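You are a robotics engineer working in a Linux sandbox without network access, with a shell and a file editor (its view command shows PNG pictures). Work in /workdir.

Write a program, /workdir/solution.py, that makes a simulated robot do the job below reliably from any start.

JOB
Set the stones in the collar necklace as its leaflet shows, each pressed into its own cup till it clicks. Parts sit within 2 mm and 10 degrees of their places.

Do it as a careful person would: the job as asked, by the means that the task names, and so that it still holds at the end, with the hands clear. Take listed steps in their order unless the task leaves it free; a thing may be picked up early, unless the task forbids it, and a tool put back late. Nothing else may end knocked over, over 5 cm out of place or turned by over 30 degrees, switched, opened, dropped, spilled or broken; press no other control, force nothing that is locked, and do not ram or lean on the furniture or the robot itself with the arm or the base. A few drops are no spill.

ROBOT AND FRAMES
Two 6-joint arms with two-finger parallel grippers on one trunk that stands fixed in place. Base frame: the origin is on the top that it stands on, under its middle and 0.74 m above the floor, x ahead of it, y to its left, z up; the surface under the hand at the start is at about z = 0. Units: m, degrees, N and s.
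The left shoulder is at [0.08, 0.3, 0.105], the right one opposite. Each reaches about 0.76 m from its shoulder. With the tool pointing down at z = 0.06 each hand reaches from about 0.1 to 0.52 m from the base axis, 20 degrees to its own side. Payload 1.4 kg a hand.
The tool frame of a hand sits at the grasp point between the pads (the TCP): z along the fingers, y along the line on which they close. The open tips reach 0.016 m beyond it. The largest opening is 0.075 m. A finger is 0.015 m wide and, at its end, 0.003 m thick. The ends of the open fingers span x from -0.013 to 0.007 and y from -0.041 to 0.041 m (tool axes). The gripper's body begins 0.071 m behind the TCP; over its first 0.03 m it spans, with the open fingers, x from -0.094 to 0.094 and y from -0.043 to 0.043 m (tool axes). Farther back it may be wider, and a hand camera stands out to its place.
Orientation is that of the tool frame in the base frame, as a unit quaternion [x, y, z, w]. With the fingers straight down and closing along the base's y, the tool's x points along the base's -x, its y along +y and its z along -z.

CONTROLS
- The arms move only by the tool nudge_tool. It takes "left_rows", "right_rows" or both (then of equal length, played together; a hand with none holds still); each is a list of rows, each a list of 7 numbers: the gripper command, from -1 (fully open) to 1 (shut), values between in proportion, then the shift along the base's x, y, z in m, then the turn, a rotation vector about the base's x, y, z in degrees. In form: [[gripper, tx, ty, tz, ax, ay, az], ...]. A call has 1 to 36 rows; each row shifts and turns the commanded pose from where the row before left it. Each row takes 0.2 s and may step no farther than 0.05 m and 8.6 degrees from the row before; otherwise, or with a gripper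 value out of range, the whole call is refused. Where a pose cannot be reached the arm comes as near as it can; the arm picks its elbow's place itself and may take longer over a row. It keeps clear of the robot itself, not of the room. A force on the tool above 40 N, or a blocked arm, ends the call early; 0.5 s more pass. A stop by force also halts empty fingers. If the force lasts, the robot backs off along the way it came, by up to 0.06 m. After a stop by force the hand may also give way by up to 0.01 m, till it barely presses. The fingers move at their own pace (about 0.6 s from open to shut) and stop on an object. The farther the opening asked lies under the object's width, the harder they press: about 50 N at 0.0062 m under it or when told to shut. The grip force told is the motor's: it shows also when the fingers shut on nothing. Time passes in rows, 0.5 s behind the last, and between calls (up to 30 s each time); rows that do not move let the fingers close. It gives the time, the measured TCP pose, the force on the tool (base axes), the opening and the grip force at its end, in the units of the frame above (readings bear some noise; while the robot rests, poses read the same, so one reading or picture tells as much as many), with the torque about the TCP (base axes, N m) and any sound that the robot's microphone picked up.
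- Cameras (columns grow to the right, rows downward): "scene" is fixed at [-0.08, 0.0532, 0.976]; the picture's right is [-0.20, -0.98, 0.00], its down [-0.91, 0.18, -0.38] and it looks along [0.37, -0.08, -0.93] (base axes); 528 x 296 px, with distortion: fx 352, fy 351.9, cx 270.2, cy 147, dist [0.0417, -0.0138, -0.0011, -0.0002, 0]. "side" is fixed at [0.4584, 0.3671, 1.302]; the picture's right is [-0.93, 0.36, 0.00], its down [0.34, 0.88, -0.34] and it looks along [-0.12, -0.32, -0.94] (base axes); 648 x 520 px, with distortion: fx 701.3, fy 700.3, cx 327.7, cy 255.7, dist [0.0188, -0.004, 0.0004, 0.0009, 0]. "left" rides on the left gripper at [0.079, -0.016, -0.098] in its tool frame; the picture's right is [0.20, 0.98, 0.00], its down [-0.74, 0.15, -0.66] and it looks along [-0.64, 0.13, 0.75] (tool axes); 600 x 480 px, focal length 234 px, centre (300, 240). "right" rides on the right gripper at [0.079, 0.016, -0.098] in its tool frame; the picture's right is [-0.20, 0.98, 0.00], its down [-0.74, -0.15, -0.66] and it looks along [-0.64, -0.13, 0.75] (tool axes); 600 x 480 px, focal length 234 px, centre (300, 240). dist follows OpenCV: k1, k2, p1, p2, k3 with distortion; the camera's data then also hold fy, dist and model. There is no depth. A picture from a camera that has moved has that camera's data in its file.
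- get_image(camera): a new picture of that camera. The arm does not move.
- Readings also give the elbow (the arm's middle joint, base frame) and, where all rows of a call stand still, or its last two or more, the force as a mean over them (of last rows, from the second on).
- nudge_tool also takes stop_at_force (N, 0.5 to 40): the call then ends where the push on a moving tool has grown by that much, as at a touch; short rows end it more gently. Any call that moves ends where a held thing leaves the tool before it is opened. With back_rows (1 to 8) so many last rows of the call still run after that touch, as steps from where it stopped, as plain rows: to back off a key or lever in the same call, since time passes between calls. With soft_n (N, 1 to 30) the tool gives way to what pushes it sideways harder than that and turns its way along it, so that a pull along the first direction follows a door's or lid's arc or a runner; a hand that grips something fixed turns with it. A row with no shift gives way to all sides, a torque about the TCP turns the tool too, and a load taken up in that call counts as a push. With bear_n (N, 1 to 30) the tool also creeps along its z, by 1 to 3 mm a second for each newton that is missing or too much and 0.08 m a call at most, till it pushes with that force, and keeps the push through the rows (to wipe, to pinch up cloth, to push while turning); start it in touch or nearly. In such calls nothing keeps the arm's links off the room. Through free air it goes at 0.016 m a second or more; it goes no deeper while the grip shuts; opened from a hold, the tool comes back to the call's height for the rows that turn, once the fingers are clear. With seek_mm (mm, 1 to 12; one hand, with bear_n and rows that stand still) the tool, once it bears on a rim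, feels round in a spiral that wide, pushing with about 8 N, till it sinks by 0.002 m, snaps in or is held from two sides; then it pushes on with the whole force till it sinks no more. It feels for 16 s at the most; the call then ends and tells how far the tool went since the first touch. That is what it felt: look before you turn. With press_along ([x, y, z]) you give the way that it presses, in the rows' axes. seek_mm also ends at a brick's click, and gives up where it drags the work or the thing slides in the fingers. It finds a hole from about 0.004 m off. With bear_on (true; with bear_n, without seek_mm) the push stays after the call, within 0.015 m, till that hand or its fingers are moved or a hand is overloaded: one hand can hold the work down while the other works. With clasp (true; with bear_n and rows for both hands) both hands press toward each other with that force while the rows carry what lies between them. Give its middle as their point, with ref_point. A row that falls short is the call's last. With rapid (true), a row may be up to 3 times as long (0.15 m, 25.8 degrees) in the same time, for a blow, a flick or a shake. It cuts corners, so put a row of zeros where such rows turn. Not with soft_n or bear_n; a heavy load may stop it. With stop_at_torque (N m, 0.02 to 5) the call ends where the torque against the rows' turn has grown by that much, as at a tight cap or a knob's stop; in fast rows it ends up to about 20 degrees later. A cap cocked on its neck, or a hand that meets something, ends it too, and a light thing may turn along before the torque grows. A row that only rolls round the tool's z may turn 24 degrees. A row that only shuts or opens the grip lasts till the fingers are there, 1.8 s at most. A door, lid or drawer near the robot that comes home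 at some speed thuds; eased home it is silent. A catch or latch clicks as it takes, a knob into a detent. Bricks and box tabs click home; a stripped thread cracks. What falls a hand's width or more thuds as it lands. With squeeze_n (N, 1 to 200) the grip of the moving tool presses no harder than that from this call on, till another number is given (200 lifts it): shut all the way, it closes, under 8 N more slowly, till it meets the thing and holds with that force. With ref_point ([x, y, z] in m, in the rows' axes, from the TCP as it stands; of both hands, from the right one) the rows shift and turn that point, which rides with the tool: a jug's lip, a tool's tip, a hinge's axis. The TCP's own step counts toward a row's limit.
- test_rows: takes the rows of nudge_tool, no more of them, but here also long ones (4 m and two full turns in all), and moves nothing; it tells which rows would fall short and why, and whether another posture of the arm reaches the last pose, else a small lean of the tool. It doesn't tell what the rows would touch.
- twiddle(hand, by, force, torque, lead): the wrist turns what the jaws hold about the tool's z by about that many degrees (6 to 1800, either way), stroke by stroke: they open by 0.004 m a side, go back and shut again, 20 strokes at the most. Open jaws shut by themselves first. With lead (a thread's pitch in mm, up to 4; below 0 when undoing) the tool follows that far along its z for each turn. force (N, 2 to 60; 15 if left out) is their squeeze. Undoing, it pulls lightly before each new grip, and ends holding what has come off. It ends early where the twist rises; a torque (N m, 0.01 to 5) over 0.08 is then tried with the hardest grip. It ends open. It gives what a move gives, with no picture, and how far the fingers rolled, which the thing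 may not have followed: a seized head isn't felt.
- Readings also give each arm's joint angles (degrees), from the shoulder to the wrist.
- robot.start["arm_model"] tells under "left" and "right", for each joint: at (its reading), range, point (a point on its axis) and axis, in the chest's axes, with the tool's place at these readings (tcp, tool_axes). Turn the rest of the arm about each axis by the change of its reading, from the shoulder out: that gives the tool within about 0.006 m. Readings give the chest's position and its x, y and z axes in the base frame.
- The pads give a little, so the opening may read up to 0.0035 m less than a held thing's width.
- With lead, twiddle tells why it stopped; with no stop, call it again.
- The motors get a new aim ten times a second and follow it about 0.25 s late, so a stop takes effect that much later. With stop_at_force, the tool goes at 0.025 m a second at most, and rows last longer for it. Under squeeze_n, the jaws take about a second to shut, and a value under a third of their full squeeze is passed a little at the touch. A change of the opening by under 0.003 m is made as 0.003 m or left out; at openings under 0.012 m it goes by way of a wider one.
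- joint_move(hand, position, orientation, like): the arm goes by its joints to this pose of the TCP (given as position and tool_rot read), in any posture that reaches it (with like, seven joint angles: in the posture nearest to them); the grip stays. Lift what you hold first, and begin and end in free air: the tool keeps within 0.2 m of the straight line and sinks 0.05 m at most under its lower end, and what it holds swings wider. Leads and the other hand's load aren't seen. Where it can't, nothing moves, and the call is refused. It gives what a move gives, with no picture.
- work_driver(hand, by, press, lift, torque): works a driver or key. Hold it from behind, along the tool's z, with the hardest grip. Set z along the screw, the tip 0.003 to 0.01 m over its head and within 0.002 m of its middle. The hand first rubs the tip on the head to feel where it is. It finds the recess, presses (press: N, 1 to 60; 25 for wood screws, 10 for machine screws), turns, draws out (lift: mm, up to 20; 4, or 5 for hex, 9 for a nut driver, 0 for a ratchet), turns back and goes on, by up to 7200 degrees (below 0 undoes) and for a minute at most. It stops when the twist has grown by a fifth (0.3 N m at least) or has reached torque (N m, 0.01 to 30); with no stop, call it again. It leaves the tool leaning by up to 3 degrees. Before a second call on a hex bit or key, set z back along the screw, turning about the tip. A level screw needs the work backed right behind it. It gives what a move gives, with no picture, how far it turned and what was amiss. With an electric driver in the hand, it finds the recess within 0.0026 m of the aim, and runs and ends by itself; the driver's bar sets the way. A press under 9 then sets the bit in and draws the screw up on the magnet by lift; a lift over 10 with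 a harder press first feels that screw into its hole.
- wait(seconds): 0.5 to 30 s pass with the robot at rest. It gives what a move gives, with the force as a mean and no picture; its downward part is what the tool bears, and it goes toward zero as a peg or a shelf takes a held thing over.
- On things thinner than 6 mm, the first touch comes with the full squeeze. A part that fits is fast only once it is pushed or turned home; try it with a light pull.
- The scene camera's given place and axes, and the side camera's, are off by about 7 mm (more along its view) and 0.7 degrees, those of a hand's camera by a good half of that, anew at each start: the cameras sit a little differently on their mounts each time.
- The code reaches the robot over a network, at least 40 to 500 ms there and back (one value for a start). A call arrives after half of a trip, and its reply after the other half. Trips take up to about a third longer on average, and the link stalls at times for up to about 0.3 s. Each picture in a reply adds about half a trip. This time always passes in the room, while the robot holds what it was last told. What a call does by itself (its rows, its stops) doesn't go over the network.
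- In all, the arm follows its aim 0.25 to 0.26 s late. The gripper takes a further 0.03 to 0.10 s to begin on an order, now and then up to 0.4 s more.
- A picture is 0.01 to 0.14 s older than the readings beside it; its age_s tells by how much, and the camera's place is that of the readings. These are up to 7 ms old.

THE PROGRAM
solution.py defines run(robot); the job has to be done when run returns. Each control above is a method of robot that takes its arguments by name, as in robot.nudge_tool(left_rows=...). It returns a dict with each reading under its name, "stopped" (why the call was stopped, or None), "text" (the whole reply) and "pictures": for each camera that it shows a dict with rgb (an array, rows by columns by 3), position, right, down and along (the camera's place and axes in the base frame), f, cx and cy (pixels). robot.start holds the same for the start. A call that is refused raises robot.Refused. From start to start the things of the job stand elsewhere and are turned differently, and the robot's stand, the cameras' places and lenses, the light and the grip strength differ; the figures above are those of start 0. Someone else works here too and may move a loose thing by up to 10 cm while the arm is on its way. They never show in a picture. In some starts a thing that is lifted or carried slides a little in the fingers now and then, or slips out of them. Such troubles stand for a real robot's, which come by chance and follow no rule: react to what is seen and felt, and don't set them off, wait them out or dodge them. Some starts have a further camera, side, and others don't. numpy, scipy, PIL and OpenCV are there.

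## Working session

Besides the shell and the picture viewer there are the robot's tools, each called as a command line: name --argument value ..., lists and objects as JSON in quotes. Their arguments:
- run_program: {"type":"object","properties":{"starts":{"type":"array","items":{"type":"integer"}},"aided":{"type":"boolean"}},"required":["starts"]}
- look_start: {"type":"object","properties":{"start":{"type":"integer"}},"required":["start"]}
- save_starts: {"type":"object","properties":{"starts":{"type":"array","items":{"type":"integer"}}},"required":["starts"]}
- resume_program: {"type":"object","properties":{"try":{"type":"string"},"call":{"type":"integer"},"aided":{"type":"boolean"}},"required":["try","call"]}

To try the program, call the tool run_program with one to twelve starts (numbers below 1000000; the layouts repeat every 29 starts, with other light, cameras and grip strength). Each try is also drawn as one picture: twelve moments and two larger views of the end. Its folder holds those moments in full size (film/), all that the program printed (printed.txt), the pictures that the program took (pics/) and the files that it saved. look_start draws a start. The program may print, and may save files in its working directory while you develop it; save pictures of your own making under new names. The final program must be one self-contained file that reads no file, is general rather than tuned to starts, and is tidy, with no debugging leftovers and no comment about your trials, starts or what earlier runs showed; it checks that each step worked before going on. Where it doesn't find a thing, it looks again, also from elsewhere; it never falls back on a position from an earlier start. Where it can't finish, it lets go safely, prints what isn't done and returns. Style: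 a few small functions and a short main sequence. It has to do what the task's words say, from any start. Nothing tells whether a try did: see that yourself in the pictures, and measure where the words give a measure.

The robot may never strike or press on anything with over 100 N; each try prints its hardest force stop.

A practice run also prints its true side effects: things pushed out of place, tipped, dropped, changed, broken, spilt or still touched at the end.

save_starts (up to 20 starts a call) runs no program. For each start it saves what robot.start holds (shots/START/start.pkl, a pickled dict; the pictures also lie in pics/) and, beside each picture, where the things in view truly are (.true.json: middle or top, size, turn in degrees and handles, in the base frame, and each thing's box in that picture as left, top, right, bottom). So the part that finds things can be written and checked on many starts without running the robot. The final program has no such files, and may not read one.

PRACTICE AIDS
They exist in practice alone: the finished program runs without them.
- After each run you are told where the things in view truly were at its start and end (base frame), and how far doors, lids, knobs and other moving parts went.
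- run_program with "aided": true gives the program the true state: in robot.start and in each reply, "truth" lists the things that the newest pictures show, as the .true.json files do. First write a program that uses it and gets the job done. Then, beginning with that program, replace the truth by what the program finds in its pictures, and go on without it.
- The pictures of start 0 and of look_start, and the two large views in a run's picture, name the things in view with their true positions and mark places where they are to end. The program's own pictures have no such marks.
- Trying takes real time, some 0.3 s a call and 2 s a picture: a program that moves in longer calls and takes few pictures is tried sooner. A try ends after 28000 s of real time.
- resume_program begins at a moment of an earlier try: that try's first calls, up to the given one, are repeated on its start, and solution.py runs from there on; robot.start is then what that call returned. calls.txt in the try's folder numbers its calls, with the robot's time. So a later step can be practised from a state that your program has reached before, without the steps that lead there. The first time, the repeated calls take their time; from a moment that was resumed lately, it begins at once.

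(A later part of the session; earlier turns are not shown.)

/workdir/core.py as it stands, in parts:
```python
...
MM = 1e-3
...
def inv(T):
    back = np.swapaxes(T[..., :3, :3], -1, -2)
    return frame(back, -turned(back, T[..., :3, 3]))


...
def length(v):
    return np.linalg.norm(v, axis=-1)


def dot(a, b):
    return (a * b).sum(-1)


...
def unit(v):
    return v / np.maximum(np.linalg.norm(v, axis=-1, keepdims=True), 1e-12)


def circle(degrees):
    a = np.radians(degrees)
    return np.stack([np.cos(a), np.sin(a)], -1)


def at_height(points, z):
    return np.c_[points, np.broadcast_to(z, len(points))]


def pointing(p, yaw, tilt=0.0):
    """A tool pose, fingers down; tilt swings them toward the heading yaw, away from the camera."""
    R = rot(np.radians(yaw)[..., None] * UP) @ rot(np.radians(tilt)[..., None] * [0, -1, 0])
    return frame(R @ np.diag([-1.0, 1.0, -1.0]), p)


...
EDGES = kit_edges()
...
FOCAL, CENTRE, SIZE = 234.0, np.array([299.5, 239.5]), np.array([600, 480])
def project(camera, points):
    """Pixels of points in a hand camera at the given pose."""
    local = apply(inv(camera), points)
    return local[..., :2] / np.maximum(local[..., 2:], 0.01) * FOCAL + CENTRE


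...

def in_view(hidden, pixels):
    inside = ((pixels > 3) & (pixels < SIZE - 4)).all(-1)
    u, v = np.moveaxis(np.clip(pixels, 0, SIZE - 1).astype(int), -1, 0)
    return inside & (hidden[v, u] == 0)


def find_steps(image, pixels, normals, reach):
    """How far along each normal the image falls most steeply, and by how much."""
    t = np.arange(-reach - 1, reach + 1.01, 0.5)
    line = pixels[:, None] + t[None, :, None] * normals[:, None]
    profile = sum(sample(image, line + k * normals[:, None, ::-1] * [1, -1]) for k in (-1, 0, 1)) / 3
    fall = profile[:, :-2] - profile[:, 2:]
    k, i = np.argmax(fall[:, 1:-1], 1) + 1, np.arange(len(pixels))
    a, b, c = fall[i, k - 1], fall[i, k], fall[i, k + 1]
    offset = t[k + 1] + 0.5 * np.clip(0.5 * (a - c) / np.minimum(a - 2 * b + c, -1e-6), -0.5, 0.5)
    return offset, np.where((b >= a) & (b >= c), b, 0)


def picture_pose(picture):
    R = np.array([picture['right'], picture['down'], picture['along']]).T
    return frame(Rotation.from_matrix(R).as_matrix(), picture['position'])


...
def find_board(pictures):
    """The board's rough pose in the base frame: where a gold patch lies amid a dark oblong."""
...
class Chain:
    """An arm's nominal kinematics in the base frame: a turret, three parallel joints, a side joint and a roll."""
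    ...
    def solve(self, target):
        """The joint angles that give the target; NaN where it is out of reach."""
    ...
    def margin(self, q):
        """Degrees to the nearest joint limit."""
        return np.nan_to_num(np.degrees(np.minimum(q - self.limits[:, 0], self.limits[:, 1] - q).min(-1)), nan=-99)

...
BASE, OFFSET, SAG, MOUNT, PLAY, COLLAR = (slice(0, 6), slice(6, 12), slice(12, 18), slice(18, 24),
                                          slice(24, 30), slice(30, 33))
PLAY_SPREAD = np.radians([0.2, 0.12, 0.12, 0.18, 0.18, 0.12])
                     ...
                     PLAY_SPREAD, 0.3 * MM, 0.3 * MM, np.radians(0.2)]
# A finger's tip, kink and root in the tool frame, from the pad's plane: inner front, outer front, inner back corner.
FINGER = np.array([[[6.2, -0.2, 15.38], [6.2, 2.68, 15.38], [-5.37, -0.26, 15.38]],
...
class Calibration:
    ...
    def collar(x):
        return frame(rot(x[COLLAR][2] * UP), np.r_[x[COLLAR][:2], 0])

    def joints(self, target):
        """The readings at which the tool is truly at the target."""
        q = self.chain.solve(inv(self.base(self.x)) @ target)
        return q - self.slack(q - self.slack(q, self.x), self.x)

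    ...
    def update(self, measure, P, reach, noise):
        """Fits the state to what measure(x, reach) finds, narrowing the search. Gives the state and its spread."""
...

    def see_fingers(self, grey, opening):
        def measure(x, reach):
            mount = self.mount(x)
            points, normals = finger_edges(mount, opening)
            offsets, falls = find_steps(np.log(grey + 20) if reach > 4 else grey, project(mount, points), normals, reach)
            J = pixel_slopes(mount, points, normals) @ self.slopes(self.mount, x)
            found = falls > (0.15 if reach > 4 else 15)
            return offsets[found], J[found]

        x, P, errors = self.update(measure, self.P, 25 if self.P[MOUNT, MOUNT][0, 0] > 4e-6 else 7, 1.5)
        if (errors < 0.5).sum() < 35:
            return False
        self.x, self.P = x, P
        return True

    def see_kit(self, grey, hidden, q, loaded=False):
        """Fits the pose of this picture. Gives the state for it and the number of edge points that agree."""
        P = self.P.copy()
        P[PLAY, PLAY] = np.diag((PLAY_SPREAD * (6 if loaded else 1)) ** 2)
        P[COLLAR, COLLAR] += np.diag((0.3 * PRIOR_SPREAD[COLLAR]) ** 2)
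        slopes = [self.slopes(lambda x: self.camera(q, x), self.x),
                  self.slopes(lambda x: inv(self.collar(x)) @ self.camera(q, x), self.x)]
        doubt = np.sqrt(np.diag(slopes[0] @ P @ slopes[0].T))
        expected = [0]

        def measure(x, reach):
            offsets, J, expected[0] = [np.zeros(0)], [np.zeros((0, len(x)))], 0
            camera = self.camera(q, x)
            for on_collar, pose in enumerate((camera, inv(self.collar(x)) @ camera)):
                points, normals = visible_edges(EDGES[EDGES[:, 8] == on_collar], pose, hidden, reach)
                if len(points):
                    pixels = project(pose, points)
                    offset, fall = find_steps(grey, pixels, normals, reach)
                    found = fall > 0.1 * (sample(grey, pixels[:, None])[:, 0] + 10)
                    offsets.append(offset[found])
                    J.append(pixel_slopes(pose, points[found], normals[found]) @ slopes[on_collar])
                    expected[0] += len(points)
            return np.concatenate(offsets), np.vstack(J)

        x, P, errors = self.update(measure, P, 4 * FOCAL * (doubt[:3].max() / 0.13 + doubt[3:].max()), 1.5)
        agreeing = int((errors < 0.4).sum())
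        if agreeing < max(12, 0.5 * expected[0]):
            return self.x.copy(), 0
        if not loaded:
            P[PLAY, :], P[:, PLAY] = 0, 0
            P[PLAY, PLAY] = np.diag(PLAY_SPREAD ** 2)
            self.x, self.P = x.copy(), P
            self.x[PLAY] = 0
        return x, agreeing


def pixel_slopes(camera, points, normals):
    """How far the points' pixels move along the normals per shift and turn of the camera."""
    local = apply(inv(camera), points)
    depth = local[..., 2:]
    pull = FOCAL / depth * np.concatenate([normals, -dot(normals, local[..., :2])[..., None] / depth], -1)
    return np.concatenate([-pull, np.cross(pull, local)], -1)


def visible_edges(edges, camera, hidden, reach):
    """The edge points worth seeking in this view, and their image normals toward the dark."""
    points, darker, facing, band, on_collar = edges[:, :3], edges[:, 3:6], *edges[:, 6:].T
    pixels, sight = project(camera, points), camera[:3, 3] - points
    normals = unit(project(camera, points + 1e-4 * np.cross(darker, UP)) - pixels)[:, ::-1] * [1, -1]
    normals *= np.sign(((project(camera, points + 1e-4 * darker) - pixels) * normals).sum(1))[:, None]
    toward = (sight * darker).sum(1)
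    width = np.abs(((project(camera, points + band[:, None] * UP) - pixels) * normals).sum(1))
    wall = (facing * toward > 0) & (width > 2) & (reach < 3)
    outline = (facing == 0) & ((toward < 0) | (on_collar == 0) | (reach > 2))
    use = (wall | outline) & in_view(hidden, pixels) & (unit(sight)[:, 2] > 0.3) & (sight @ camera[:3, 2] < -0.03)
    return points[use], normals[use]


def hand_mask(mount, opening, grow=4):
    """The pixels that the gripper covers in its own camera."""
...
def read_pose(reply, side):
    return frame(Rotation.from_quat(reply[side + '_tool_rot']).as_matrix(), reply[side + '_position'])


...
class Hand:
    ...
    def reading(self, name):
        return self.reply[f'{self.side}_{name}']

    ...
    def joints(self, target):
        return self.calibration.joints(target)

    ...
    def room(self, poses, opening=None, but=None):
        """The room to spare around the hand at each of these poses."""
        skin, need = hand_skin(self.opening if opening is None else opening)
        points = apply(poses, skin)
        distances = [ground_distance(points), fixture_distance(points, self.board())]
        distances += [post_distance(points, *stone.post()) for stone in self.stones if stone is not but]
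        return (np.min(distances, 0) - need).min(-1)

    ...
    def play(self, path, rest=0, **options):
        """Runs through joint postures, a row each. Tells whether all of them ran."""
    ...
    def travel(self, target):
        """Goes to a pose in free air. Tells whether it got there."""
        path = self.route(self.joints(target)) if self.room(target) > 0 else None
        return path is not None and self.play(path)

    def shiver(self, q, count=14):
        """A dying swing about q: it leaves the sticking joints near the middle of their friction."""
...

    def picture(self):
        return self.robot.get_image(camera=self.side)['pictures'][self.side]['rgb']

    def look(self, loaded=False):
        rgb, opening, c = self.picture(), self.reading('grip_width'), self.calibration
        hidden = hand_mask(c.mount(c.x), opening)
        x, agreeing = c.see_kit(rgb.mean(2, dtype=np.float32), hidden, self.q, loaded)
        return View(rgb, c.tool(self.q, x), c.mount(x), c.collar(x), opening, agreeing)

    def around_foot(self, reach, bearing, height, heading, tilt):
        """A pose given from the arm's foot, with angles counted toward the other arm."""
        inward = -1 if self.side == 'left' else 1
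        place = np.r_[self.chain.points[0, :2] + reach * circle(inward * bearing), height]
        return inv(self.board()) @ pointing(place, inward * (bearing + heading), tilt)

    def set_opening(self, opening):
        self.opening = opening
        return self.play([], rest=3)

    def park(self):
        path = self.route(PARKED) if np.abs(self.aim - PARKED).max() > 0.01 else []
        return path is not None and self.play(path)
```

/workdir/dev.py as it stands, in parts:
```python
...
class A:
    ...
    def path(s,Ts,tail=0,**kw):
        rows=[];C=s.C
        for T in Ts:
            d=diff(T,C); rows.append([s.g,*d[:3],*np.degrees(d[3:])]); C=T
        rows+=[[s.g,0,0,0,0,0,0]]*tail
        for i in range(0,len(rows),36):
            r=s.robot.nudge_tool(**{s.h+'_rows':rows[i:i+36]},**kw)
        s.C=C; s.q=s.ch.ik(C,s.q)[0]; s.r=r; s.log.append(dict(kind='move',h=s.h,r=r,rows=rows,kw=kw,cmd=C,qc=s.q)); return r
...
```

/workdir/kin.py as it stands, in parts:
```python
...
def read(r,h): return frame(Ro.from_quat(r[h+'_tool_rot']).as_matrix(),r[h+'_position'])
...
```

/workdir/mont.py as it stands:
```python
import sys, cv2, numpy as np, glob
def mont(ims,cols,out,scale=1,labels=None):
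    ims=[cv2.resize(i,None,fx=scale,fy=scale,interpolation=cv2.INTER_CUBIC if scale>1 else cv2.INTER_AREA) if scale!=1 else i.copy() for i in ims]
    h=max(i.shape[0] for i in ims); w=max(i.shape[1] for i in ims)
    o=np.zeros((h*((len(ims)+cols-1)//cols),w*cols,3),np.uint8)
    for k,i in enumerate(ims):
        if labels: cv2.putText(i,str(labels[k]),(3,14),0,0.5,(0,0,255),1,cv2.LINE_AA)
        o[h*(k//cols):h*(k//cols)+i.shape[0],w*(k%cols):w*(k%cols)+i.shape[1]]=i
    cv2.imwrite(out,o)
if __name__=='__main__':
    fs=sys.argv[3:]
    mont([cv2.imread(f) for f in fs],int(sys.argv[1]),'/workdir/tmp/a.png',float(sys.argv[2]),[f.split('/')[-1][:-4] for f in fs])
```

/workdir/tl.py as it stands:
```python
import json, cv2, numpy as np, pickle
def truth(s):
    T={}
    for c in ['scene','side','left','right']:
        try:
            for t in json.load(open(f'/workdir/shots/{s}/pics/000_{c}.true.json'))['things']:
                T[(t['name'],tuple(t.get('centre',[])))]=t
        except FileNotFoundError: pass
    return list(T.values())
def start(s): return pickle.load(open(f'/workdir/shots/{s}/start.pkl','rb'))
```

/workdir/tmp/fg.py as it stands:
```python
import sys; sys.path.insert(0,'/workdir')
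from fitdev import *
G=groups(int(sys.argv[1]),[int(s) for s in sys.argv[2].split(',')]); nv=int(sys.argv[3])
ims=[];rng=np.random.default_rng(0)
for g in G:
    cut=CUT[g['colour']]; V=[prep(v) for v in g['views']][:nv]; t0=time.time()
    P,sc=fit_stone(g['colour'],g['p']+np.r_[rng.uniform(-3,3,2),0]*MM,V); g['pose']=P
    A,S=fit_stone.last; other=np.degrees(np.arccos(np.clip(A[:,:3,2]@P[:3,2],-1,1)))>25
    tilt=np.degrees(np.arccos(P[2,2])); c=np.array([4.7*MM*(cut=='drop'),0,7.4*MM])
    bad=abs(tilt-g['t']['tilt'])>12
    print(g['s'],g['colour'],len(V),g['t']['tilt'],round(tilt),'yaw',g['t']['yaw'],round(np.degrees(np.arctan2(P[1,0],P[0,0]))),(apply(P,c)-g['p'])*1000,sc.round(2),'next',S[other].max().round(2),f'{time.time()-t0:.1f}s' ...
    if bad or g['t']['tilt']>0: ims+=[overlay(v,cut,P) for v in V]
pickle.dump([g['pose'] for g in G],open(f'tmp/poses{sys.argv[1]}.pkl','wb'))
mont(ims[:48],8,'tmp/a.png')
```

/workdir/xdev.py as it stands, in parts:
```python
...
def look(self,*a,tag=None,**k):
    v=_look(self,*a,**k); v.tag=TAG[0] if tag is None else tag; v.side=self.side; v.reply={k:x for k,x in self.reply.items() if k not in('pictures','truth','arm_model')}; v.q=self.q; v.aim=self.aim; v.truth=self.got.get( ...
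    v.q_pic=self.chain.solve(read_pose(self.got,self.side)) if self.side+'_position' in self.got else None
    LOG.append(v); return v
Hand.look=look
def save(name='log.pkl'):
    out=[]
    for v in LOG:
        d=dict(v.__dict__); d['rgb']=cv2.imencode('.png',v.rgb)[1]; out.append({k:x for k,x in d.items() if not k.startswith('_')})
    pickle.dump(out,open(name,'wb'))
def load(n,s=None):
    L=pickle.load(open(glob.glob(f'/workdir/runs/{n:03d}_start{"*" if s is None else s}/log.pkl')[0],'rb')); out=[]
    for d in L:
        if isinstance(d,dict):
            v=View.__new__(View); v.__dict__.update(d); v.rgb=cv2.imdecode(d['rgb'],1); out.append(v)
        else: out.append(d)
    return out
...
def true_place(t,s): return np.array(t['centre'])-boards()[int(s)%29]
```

View /workdir/tmp/a.png

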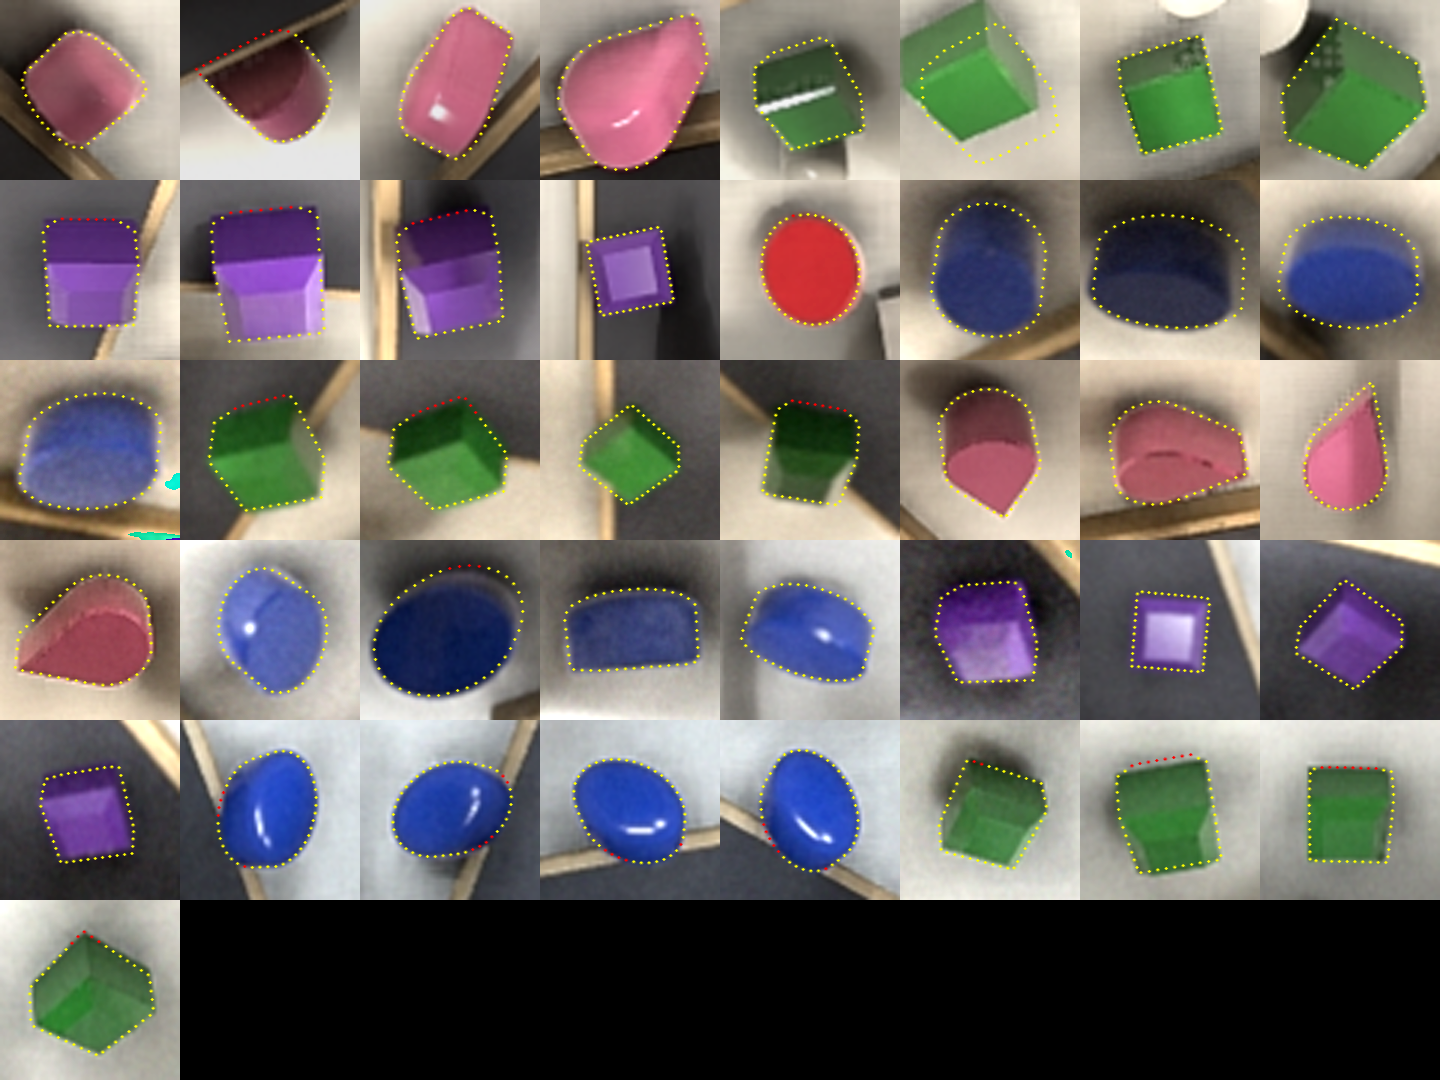

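```bash
cd /workdir && python - <<'EOF'
from fitdev import *
L4=load(13,4); L16=load(13,16); L28=load(13,28)
ims=[]
for s,L,ks in ((4,L4,(25,27,48,49,26,51)),(16,L16,(38,39)),(28,L28,(41,42))):
    for k in ks:
        v=L[k]; c=project(v.camera,true_place(v.about,s))
        im=cv2.resize(cv2.getRectSubPix(v.rgb,(48,48),tuple(map(float,c)))[...,::-1],None,fx=6,fy=6,interpolation=cv2.INTER_LANCZOS4); ims.append(im)
mont(ims,5,'tmp/a.png')
np.set_printoptions(precision=2)
for k in range(36,46):
    v=L4[k]; print(k,v.agreeing,np.degrees(v.x[OFFSET]),v.x[BASE][:3]*1000,np.degrees(v.x[SAG]),np.degrees(v.q-v.q_pic) if v.q_pic is not None else None)
EOF
```

```text
36 34 [-0.69  0.21  0.7   3.43  0.25 -3.74] [30.58  3.99 -0.73] [ 0.    0.28  0.19 10.2   8.16  0.  ] None
37 23 [-0.68  0.22  0.67  3.47  0.2  -3.76] [30.63  3.85 -0.85] [0.   0.38 0.08 8.78 8.1  0.  ] None
38 108 [-0.7   0.27  0.59  3.56  0.13 -3.78] [30.86  3.68 -0.89] [0.   0.59 0.4  8.43 8.98 0.  ] None
39 45 [-0.7   0.3   0.61  3.52  0.13 -3.79] [30.72  3.72 -0.61] [0.   0.47 0.43 8.41 9.45 0.  ] None
40 39 [-0.74  0.29  0.61  3.53  0.08 -3.82] [30.81  3.66 -0.65] [ 0.    0.64  0.52  8.48 10.12  0.  ] None
41 31 [-0.71  0.27  0.64  3.5   0.13 -3.82] [30.88  3.68 -0.61] [ 0.    0.53  1.56  9.8   9.86 -0.  ] None
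42 159 [-0.73  0.28  0.59  3.54  0.08 -3.83] [30.96  3.6  -0.75] [ 0.    0.7   1.76  9.99 10.14  0.  ] None
43 42 [-0.75  0.27  0.58  3.57  0.04 -3.84] [31.03  3.59 -0.83] [ 0.    0.83  1.51 10.32  8.7   0.  ] None
44 260 [-0.8   0.3   0.55  3.58  0.01 -3.84] [30.9   3.69 -0.81] [ 0.    0.82  1.24 10.41  7.85  0.  ] None
45 48 [-0.83  0.31  0.55  3.59  0.02 -3.82] [30.77  3.87 -0.68] [ 0.    0.78  0.93  9.28  8.26 -0.  ] None
```

View /workdir/tmp/a.png

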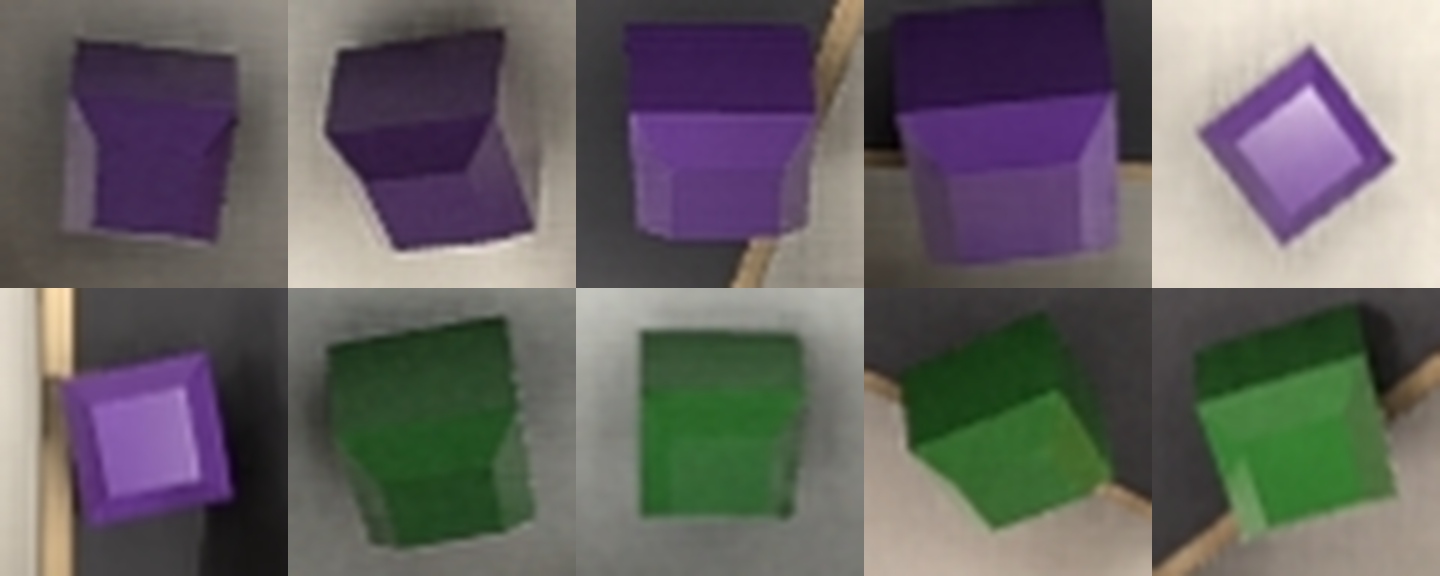

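```bash
cd /workdir && python - <<'EOF'
from fitdev import *
from tl import start
import json
np.set_printoptions(precision=2)
for s in (4,11):
    L=load(13,s); F=sorted(glob.glob(f'runs/013_start{s}/pics/*.json')); F=[f for f in F if 'true' not in f and ('left' in f or 'right' in f) and '000_' not in f]
    st=start(s); out=[]
    for f in F:
        j=json.load(open(f)); side='left' if 'left' in f.split('/')[-1] else 'right'
        im=cv2.imread(f[:-5]+'.png')[...,::-1]
        ks=[k for k,v in enumerate(L) if v.side==side and np.array_equal(v.rgb[100:110],im[100:110])]
        if not ks: continue
        c=Chain(st,side); M=inv(read_pose(st,side))@picture_pose(st['pictures'][side])
        q=c.solve(picture_pose(j)@inv(M)); d=np.degrees(q-L[ks[0]].q); out.append(np.abs(d).max())
        if np.abs(d).max()>0.3 or ks[0]==41: print(s,ks[0],d,np.degrees(L[ks[0]].aim-q),j.get('age_s'))
    print(np.percentile(out,[10,50,90]))
print(j)
EOF
```

```text
4 10 [ 0.2  -0.03 -0.17 -0.03  0.31  0.27] [-0.16  0.78 -0.49 -0.71 -0.75 -0.09] 0.023
4 12 [ 0.33 -0.26  0.17 -0.19  0.32  0.4 ] [ 0.02 -0.21  0.04  0.23 -0.69 -0.67] 0.018
4 14 [ 0.03  0.18 -0.31  0.17  0.19  0.11] [-0.32  0.65 -0.45  0.08 -0.    0.19] 0.035
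4 15 [-0.04  0.19 -0.33  0.22  0.03  0.03] [-0.17  0.59 -0.51  0.1  -0.22  0.45] 0.046
4 16 [-0.04  0.19 -0.33  0.22  0.03  0.04] [-0.17  0.59 -0.51  0.1  -0.22  0.45] 0.028
4 17 [-0.04  0.19 -0.33  0.22  0.03  0.04] [-0.17  0.59 -0.51  0.1  -0.22  0.45] 0.04
4 18 [-0.04  0.19 -0.33  0.22  0.03  0.04] [-0.17  0.59 -0.51  0.1  -0.22  0.45] 0.049
4 21 [-0.14  0.24 -0.08 -0.1   0.33 -0.15] [-0.07 -0.18 -0.24  0.34 -0.74 -0.41] 0.046
4 22 [ 0.28 -0.11  0.11 -0.33  0.04  0.28] [-0.2  -0.16  0.29 -0.16 -0.43 -0.14] 0.044
4 24 [ 0.41 -0.11  0.15  0.11 -0.01  0.58] [-0.89 -0.09  0.41 -0.03  0.6  -0.24] 0.035
4 25 [-0.27  0.24 -0.02 -0.03  0.13 -0.33] [ 0.36 -0.34  0.67 -0.62 -0.41  0.36] 0.031
4 31 [-0.12  0.04  0.14 -0.35 -0.1  -0.12] [ 0.07 -0.3   1.26 -0.33 -0.23  0.51] 0.027
4 32 [ 0.34  0.1  -0.22  0.25  0.26  0.14] [-0.04  0.41  0.24 -0.91 -0.68 -0.94] 0.046
4 33 [ 0.45 -0.73  0.4  -0.29  0.13  0.58] [-0.72  0.96 -0.63  0.29 -0.85 -0.79] 0.047
4 34 [-0.51 -0.15  0.07 -0.07 -0.17 -0.4 ] [ 0.95 -0.18  0.76 -0.88  0.68  0.95] 0.034
4 36 [-0.53  0.11 -0.2   0.   -0.39 -0.4 ] [ 0.44  0.78 -0.22  0.06  0.62  1.7 ] 0.039
4 38 [ 0.05 -0.43  0.4  -0.24  0.08  0.15] [ 0.35  0.01  0.08  0.16 -0.46 -0.44] 0.032
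4 39 [-0.5   0.15  0.04 -0.02 -0.33 -0.5 ] [ 0.55 -0.46  0.23 -0.08  0.17  0.94] 0.019
4 40 [-0.53 -0.25  0.07 -0.15 -0.34 -0.53] [ 0.62  0.66 -0.27  0.05  0.79 -0.28] 0.043
4 41 [ 0.09 -0.08 -0.14  0.16  0.1   0.18] [-0.58 -0.76  0.97 -0.81 -0.45 -0.63] 0.044
4 42 [ 0.21 -0.39  0.3  -0.19  0.18  0.25] [ 0.06  0.91 -1.07  0.89 -0.63 -0.57] 0.039
4 43 [ 0.28 -0.36  0.09 -0.04  0.32  0.49] [-0.42 -0.28  0.52 -0.74 -0.67  0.15] 0.042
4 46 [-0.34 -0.1   0.22 -0.22 -0.28 -0.19] [ 0.18  0.52 -0.73  0.61 -0.14  0.79] 0.043
4 50 [ 0.25 -0.49  0.56 -0.52  0.23  0.37] [-0.53  0.88 -0.77  0.49 -0.78 -0.68] 0.016
4 51 [ 0.15 -0.42  0.85 -0.67  0.28  0.13] [ 0.1   1.21 -1.51  0.33  0.59  0.02] 0.045
[0.16 0.26 0.53]
11 1 [0.12 0.02 0.03 0.1  0.32 0.26] [-0.19  0.56 -0.16 -0.37  0.31  0.44] 0.022
11 14 [-0.03  0.2  -0.35  0.16 -0.01  0.02] [ 0.12 -0.09  0.22  0.07  0.1  -0.1 ] 0.039
11 21 [-0.34  0.32 -0.18  0.12  0.11 -0.4 ] [ 0.16  0.22 -0.53  0.41 -0.43 -0.14] 0.049
11 23 [ 0.25 -0.27  0.35 -0.14  0.14 -0.02] [ 0.3  -0.49  0.44 -0.76  0.44 -0.53] 0.034
11 24 [ 0.25  0.02 -0.02  0.53  0.19  0.15] [-0.64 -0.    0.16  0.09 -0.74 -0.87] 0.027
11 25 [-0.3  -0.15  0.12 -0.06  0.02 -0.28] [ 0.05 -0.14  0.29 -0.31 -0.63 -0.16] 0.05
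11 26 [-0.23  0.17 -0.12 -0.03  0.11 -0.37] [ 0.63 -0.14 -0.17  0.24  0.51 -0.37] 0.044
11 27 [ 0.22 -0.14  0.16  0.07  0.06  0.32] [-0.39 -0.59  1.66 -1.64 -0.64 -0.38] 0.044
11 28 [ 0.25  0.17 -0.23  0.2   0.04  0.34] [ 0.13  0.43  0.06 -0.09  0.53 -0.66] 0.041
11 31 [ 0.06  0.33 -0.44  0.22  0.03  0.15] [ 0.63  0.74  0.57 -0.75  0.85  0.91] 0.033
11 33 [ 0.09 -0.24  0.42 -0.15  0.14  0.05] [ 0.33 -0.76  0.67 -0.6   0.44  0.71] 0.044
11 34 [ 0.14  0.18 -0.37  0.23 -0.01  0.07] [-0.36  0.1   0.98 -0.53  0.09  0.44] 0.047
11 36 [ 0.57 -0.09 -0.09  0.07  0.13  0.6 ] [ 0.2  -0.33  1.24 -1.39 -0.33 -0.3 ] 0.032
11 38 [-0.49 -0.1   0.1  -0.   -0.1  -0.48] [ 0.28  0.43  0.29  0.37 -0.19  0.94] 0.018
11 39 [ 0.27 -0.44  0.25  0.12 -0.1   0.29] [-0.35  0.17  0.24 -0.63 -0.25 -0.4 ] 0.021
11 40 [ 0.23 -0.38  0.28 -0.09 -0.04  0.34] [-0.42  1.74 -1.52  0.21 -0.41 -0.79] 0.036
11 41 [ 0.34 -0.16  0.    0.14  0.17  0.48] [-0.11 -0.15  0.4  -0.6   0.34  0.11] 0.035
11 46 [ 0.21 -0.45  0.24  0.12 -0.1   0.21] [-0.42  0.94 -0.74  0.08 -0.52 -0.68] 0.024
11 47 [-0.35 -0.08  0.12  0.14 -0.13 -0.3 ] [-0.12 -0.76  0.9  -0.9  -0.73  0.75] 0.036
11 50 [ 0.1  -0.35  0.29 -0.04 -0.09  0.17] [-0.31  1.09 -1.02  0.39 -0.55 -0.46] 0.023
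11 51 [ 0.07 -0.23  0.32  0.03 -0.12  0.15] [ 0.03  1.06 -0.23 -0.31  0.82  0.23] 0.034
[0.11 0.25 0.44]
{'position': [0.3984, -0.1753, 0.1938], 'right': [-0.9404, -0.3368, -0.0475], 'down': [-0.3393, 0.9195, 0.1986], 'along': [-0.0232, 0.2029, -0.9789], 'f': 234.0, 'cx': 300.0, 'cy': 240.0, 'age_s': 0.034}
```

```bash
cd /workdir && cat >> fitdev.py <<'EOF'
def kit_overlay(v,z=1.6):
    im=cv2.resize(v.rgb[...,::-1],None,fx=z,fy=z,interpolation=cv2.INTER_CUBIC)
    for oc,pose in enumerate((v.camera,inv(v.collar)@v.camera)):
        pts,n=visible_edges(EDGES[EDGES[:,8]==oc],pose,hand_mask(v.mount,v.opening),1.5)
        for p in project(pose,pts): cv2.circle(im,tuple((((p+.5)*z-.5)*16).astype(int).tolist()),16,(0,0,255),-1,cv2.LINE_AA,4)
    return im
EOF
python - <<'EOF'
from fitdev import *
L=load(13,4)
mont([kit_overlay(L[k],1.2) for k in (41,37)],2,'tmp/a.png')
EOF
```

```text
(no output)
```

View /workdir/tmp/a.png

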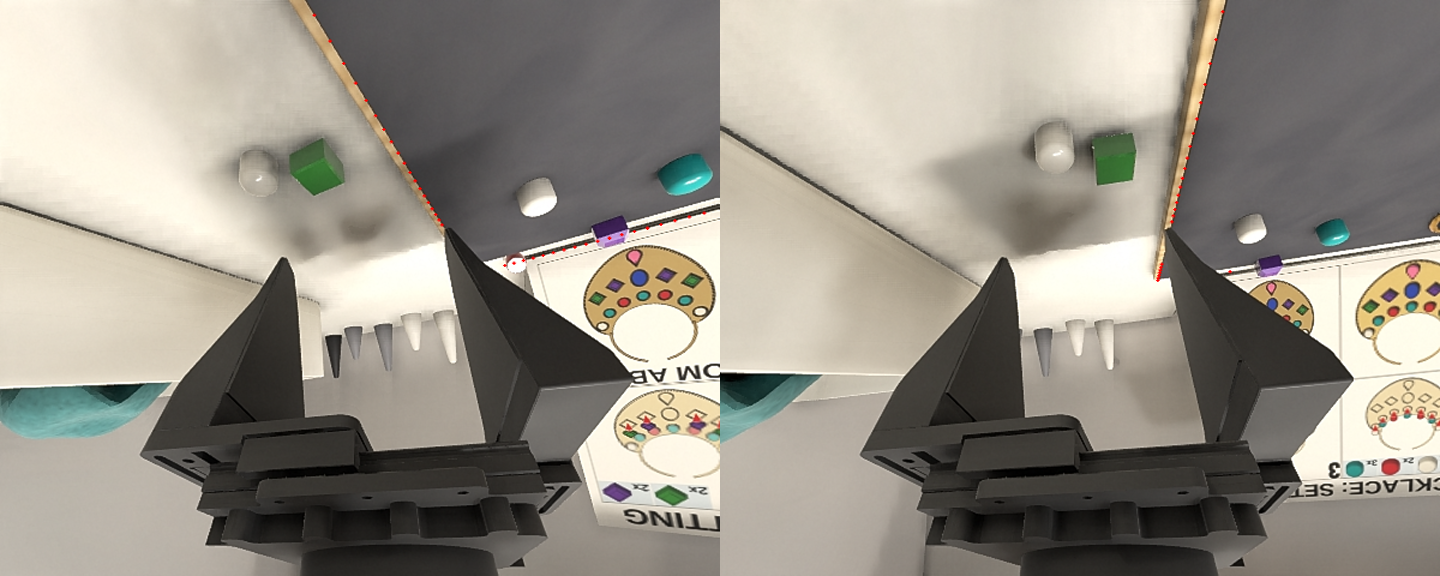

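```bash
cd /workdir && python - <<'EOF'
from xdev import *
from tl import *
c=Chain(start(0),'left')
for head in (0,60,100):
  print('head',head)
  for z in (0.06,0.09,0.12,0.15):
    row=[]
    for r in (0.12,0.16,0.2,0.25,0.3,0.35,0.4):
        t=np.arange(-60,45,1.); q=c.solve(pointing([0.06+r,0.3,z],head+0*t,t)); ok=c.margin(q)>6
        row.append(t[ok].min() if ok.any() else None)
    print(z,row)
EOF
```

```text
head 0
0.06 [np.float64(-39.0), np.float64(-33.0), np.float64(-28.0), np.float64(-22.0), np.float64(-16.0), np.float64(-10.0), np.float64(-4.0)]
0.09 [np.float64(-23.0), np.float64(-22.0), np.float64(-19.0), np.float64(-15.0), np.float64(-11.0), np.float64(-5.0), np.float64(1.0)]
0.12 [np.float64(-6.0), np.float64(-10.0), np.float64(-10.0), np.float64(-8.0), np.float64(-5.0), np.float64(0.0), np.float64(5.0)]
0.15 [np.float64(9.0), np.float64(2.0), np.float64(0.0), np.float64(0.0), np.float64(2.0), np.float64(5.0), np.float64(10.0)]
head 60
0.06 [np.float64(-53.0), np.float64(-48.0), np.float64(-43.0), np.float64(-37.0), np.float64(-31.0), np.float64(-22.0), np.float64(-12.0)]
0.09 [np.float64(-30.0), np.float64(-32.0), np.float64(-31.0), np.float64(-27.0), np.float64(-22.0), np.float64(-14.0), np.float64(-4.0)]
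0.12 [np.float64(-3.0), np.float64(-14.0), np.float64(-17.0), np.float64(-15.0), np.float64(-11.0), np.float64(-4.0), np.float64(5.0)]
0.15 [None, np.float64(9.0), np.float64(0.0), np.float64(-2.0), np.float64(1.0), np.float64(7.0), np.float64(15.0)]
head 100
0.06 [np.float64(-60.0), np.float64(-60.0), np.float64(-60.0), np.float64(-60.0), np.float64(-60.0), np.float64(-60.0), np.float64(-60.0)]
0.09 [np.float64(-55.0), np.float64(-60.0), np.float64(-60.0), np.float64(-60.0), np.float64(-60.0), np.float64(-60.0), np.float64(-60.0)]
0.12 [None, np.float64(-32.0), np.float64(-50.0), np.float64(-59.0), np.float64(-60.0), np.float64(-60.0), np.float64(-59.0)]
0.15 [None, None, None, np.float64(-38.0), np.float64(-47.0), np.float64(-48.0), None]
```

```bash
cd /workdir
python - <<'EOF'
s=open('core.py').read()
a=s.index("    def see_kit("); b=s.index("def pixel_slopes(")
s=s[:a]+'''    def see_kit(self, grey, hidden, q, loaded=False):
        """Fits the pose of this picture. Gives the state for it and the number of edge points that agree."""
        slopes = [self.slopes(lambda x: self.camera(q, x), self.x),
                  self.slopes(lambda x: inv(self.collar(x)) @ self.camera(q, x), self.x)]

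        def edges(x, reach):
            camera = self.camera(q, x)
            for on_collar, pose in enumerate((camera, inv(self.collar(x)) @ camera)):
                points, normals = visible_edges(EDGES[EDGES[:, 8] == on_collar], pose, hidden, reach)
                yield project(pose, points), normals, pixel_slopes(pose, points, normals) @ slopes[on_collar]

        def measure(x, reach):
            pixels, normals, J = (np.concatenate(part) for part in zip(*edges(x, reach)))
            offsets, falls = find_steps(grey, pixels, normals, reach)
            return offsets[falls > 0.1], J[falls > 0.1]

        J = np.vstack([part[2] for part in edges(self.x, 1.5)])
        for jolt in (0.1, 1, 4) if len(J) > 120 else (0.1,) if len(J) > 15 else ():
            P = self.P + np.diag((jolt * JOLT_SPREAD) ** 2)
            P[PLAY, PLAY] = np.diag((PLAY_SPREAD * (6 if loaded else 1)) ** 2)
            x, fitted, errors = self.update(measure, P, 2 + 4 * np.sqrt(np.median(dot(J @ P, J))), 1.5)
            agreeing = int((errors < 0.4).sum())
            if agreeing > 0.55 * len(J) and (x - self.x) @ np.linalg.solve(P, x - self.x) < 40:
                if not loaded:
                    self.x, self.P = x.copy(), fitted
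                    self.x[PLAY], self.P[PLAY, :], self.P[:, PLAY] = 0, 0, 0
                    self.P[PLAY, PLAY] = np.diag(PLAY_SPREAD ** 2)
                return x, agreeing
        return self.x.copy(), 0


'''+s[b:]
s=s.replace("# A finger's tip, kink","JOLT_SPREAD = np.r_[MM, MM, 0, 0, 0, 0.003, np.zeros(24), MM, MM, 0.01]      # board and collar are loose\n# A finger's tip, kink")
s=s.replace('''    """How far along each normal the image falls most steeply, and by how much."""
    t = np.arange(-reach - 1, reach + 1.01, 0.5)
''','''    """How far along each normal the image falls most steeply, and by what share of its brightness."""
    if not len(pixels):
        return np.zeros(0), np.zeros(0)
    t = np.arange(-reach - 1, reach + 1.01, 0.5)
''')
s=s.replace('''    return offset, np.where((b >= a) & (b >= c), b, 0)''','''    return offset, np.where((b >= a) & (b >= c), b, 0) / (np.abs(profile[i, k + 1]) + 10)''')
s=s.replace('''            offsets, falls = find_steps(np.log(grey + 20) if reach > 4 else grey, project(mount, points), normals, reach)
            J = pixel_slopes(mount, points, normals) @ self.slopes(self.mount, x)
            found = falls > (0.15 if reach > 4 else 15)
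            return offsets[found], J[found]
''','''            offsets, falls = find_steps(shades if reach > 4 else grey, project(mount, points), normals, reach)
            J = pixel_slopes(mount, points, normals) @ self.slopes(self.mount, x)
            return offsets[falls > 0.12], J[falls > 0.12]
''')
s=s.replace('''    def see_fingers(self, grey, opening):
''','''    def see_fingers(self, grey, opening):
        """Fits the camera's place on the hand to the fingers' outline. Tells whether that worked."""
        shades = 100 * np.log(grey / 20 + 1)

''')
s=s.replace("(unit(sight)[:, 2] > 0.3)","(unit(sight)[:, 2] > 0.38)")
s=s.replace('''        return path is not None and self.play(path)

    def shiver''','''        return path is not None and self.play(path, rest=3)

    def shiver''')
s=s.replace('''        return self.robot.get_image(camera=self.side)['pictures'][self.side]['rgb']
''','''        picture = self.robot.get_image(camera=self.side)['pictures'][self.side]
        self.q = self.chain.solve(picture_pose(picture) @ inv(self.calibration.nominal_mount))
        return picture['rgb']
''')
s=s.replace('''    def around_foot(''','''    def look_around(self, place, count):
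        """Close views of a place from different sides."""
        offset, yaw, tilt = (a.ravel() for a in np.meshgrid(range(7), np.arange(0, 360, 24), [-30, -5, 15, 32]))
        poses = pointing(place + at_height(0.045 * (offset > 0)[:, None] * circle(60 * offset), 0.045), yaw, tilt)
        mount, postures = self.calibration.mount(self.calibration.x), self.joints(poses)
        sights = (poses @ mount)[:, :3, 3] - place
        shown = in_view(hand_mask(mount, self.opening, 30), project(poses @ mount, [place])[:, 0], 40)
        usable = shown & (self.chain.margin(postures) > 3)
        usable[usable] = self.room(poses[usable]) > 6 * MM
        views, novelty = [], np.full(len(poses), 60.0)
        for _ in range(25):
            if len(views) == count or not usable.any():
                break
            worth = novelty - 300 * length(sights) - 0.12 * np.degrees(np.abs(postures - self.aim).max(1))
            k = np.argmax(np.where(usable, worth, -np.inf))
            if self.travel(poses[k]):
                views.append(self.look())
                novelty = np.minimum(novelty, np.degrees(np.arccos(np.minimum(unit(sights) @ unit(sights[k]), 1))))
            usable &= length(postures - postures[k]) > 0.4
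        return views

    def around_foot(''')
s=s.replace('''def in_view(hidden, pixels):
    inside = ((pixels > 3) & (pixels < SIZE - 4)).all(-1)''','''def in_view(hidden, pixels, border=4):
    inside = ((pixels >= border) & (pixels < SIZE - border)).all(-1)''')
open('core.py','w').write(s)
s=open('xdev.py').read()
s=s.replace('''def picture(self):
    r=self.robot.get_image(camera=self.side); self.got=r; return r['pictures'][self.side]['rgb']
Hand.picture=picture
''','''class Spy:
    def __init__(s,r): s.r=r; s.start=r.start; s.Refused=r.Refused; s.got={}; s.tests=[]; s.calls=[]
    def get_image(s,**k): s.got=s.r.get_image(**k); return s.got
    def test_rows(s,**k):
        r=s.r.test_rows(**k); s.tests.append((k,r['text'],s.last)); return r
    def nudge_tool(s,**k):
        s.last=r=s.r.nudge_tool(**k); s.calls.append((k,{a:b for a,b in r.items() if a not in('truth','pictures','text')})); s.last=s.calls[-1][1]; return r
    def __getattr__(s,n): return getattr(s.r,n)
''')
s=s.replace("v.truth=self.got.get('truth')","v.truth=self.robot.got.get('truth')")
s=s.replace("    v.q_pic=self.chain.solve(read_pose(self.got,self.side)) if self.side+'_position' in self.got else None\n","")
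open('xdev.py','w').write(s)
EOF
cat > solution.py <<'EOF'
import sys; sys.path.insert(0,'/workdir')
from xdev import *
class S:
    def __init__(s,t,b): s.name=t['name']; s.p=np.array(t['centre'])-b
    def post(s): return s.p,0.017,s.p[2]+0.012
SURVEY=[(0.3,48,0.1,90,-25),(0.41,40,0.09,90,-15),(0.4,15,0.09,90,-15),(0.28,22,0.1,90,-25),(0.27,-5,0.11,90,-25),(0.3,10,0.11,-90,-25),(0.3,40,0.1,-90,-25),(0.25,68,0.1,-90,-25)]
def run(robot):
    robot=Spy(robot)
    st=robot.start; B=find_board(list(st['pictures'].values())); stones=[]
    p=B[:3,3]; b=np.array([round((p[0]-.31)/.05)*.05+.31,round((p[1]+.02)/.05)*.05-.02,0])
    H=[Hand(robot,s,B,stones) for s in ('left','right')]
    for h in H: h.park()
    for h in H:
        c=h.calibration; sg=1 if h.side=='left' else -1
        h.travel(h.around_foot(0.2,68,0.09,22,-5))
        for w in (0.03,0.075):
            h.set_opening(w); rgb=h.picture(); ok=c.see_fingers(rgb.mean(2,dtype=np.float32),h.reading('grip_width')); print('f' if ok else 'FAIL',end=' ')
        for p,yaw,tilt in (([-0.05,sg*0.04,0.1],-sg*60,10),([0.0,sg*0.03,0.08],sg*10,15),([-0.02,0,0.08],-sg*110,25)):
            print(h.look(tag='cal').agreeing if h.travel(pointing(p,yaw,tilt)) else 'X',end=' ')
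        for s in SURVEY:
            print(h.look(tag='survey').agreeing if h.travel(h.around_foot(*s)) else 'X',end=' ')
        print(h.park())
    T=robot.get_image(camera='side')['truth']
    stones[:]=[S(t,b) for t in T if 'stone' in t['name']]; TAG[0]='close'
    for h in H:
        todo=[t for t in T if 'stone' in t['name'] and (t['centre'][1]>0)==(h.side=='left')]
        todo.sort(key=lambda t:t['centre'][0])
        for t in todo:
            if t['tilt']<10 and (t['name'][:3] in('tea','red','gre') or t['name'][:3]=='whi' and t['centre'][2]>0.012): continue
            V=h.look_around(S(t,b).p,3)
            for v in V: v.about=t
            print(t['name'][:4],t['tilt'],[v.agreeing for v in V],end='; ')
        h.park()
    print(sum('fall short' in t[1] for t in robot.tests),len(robot.tests))
    save(); pickle.dump((robot.tests,robot.calls),open('calls.pkl','wb'))
EOF
```

```text
(no output)
```

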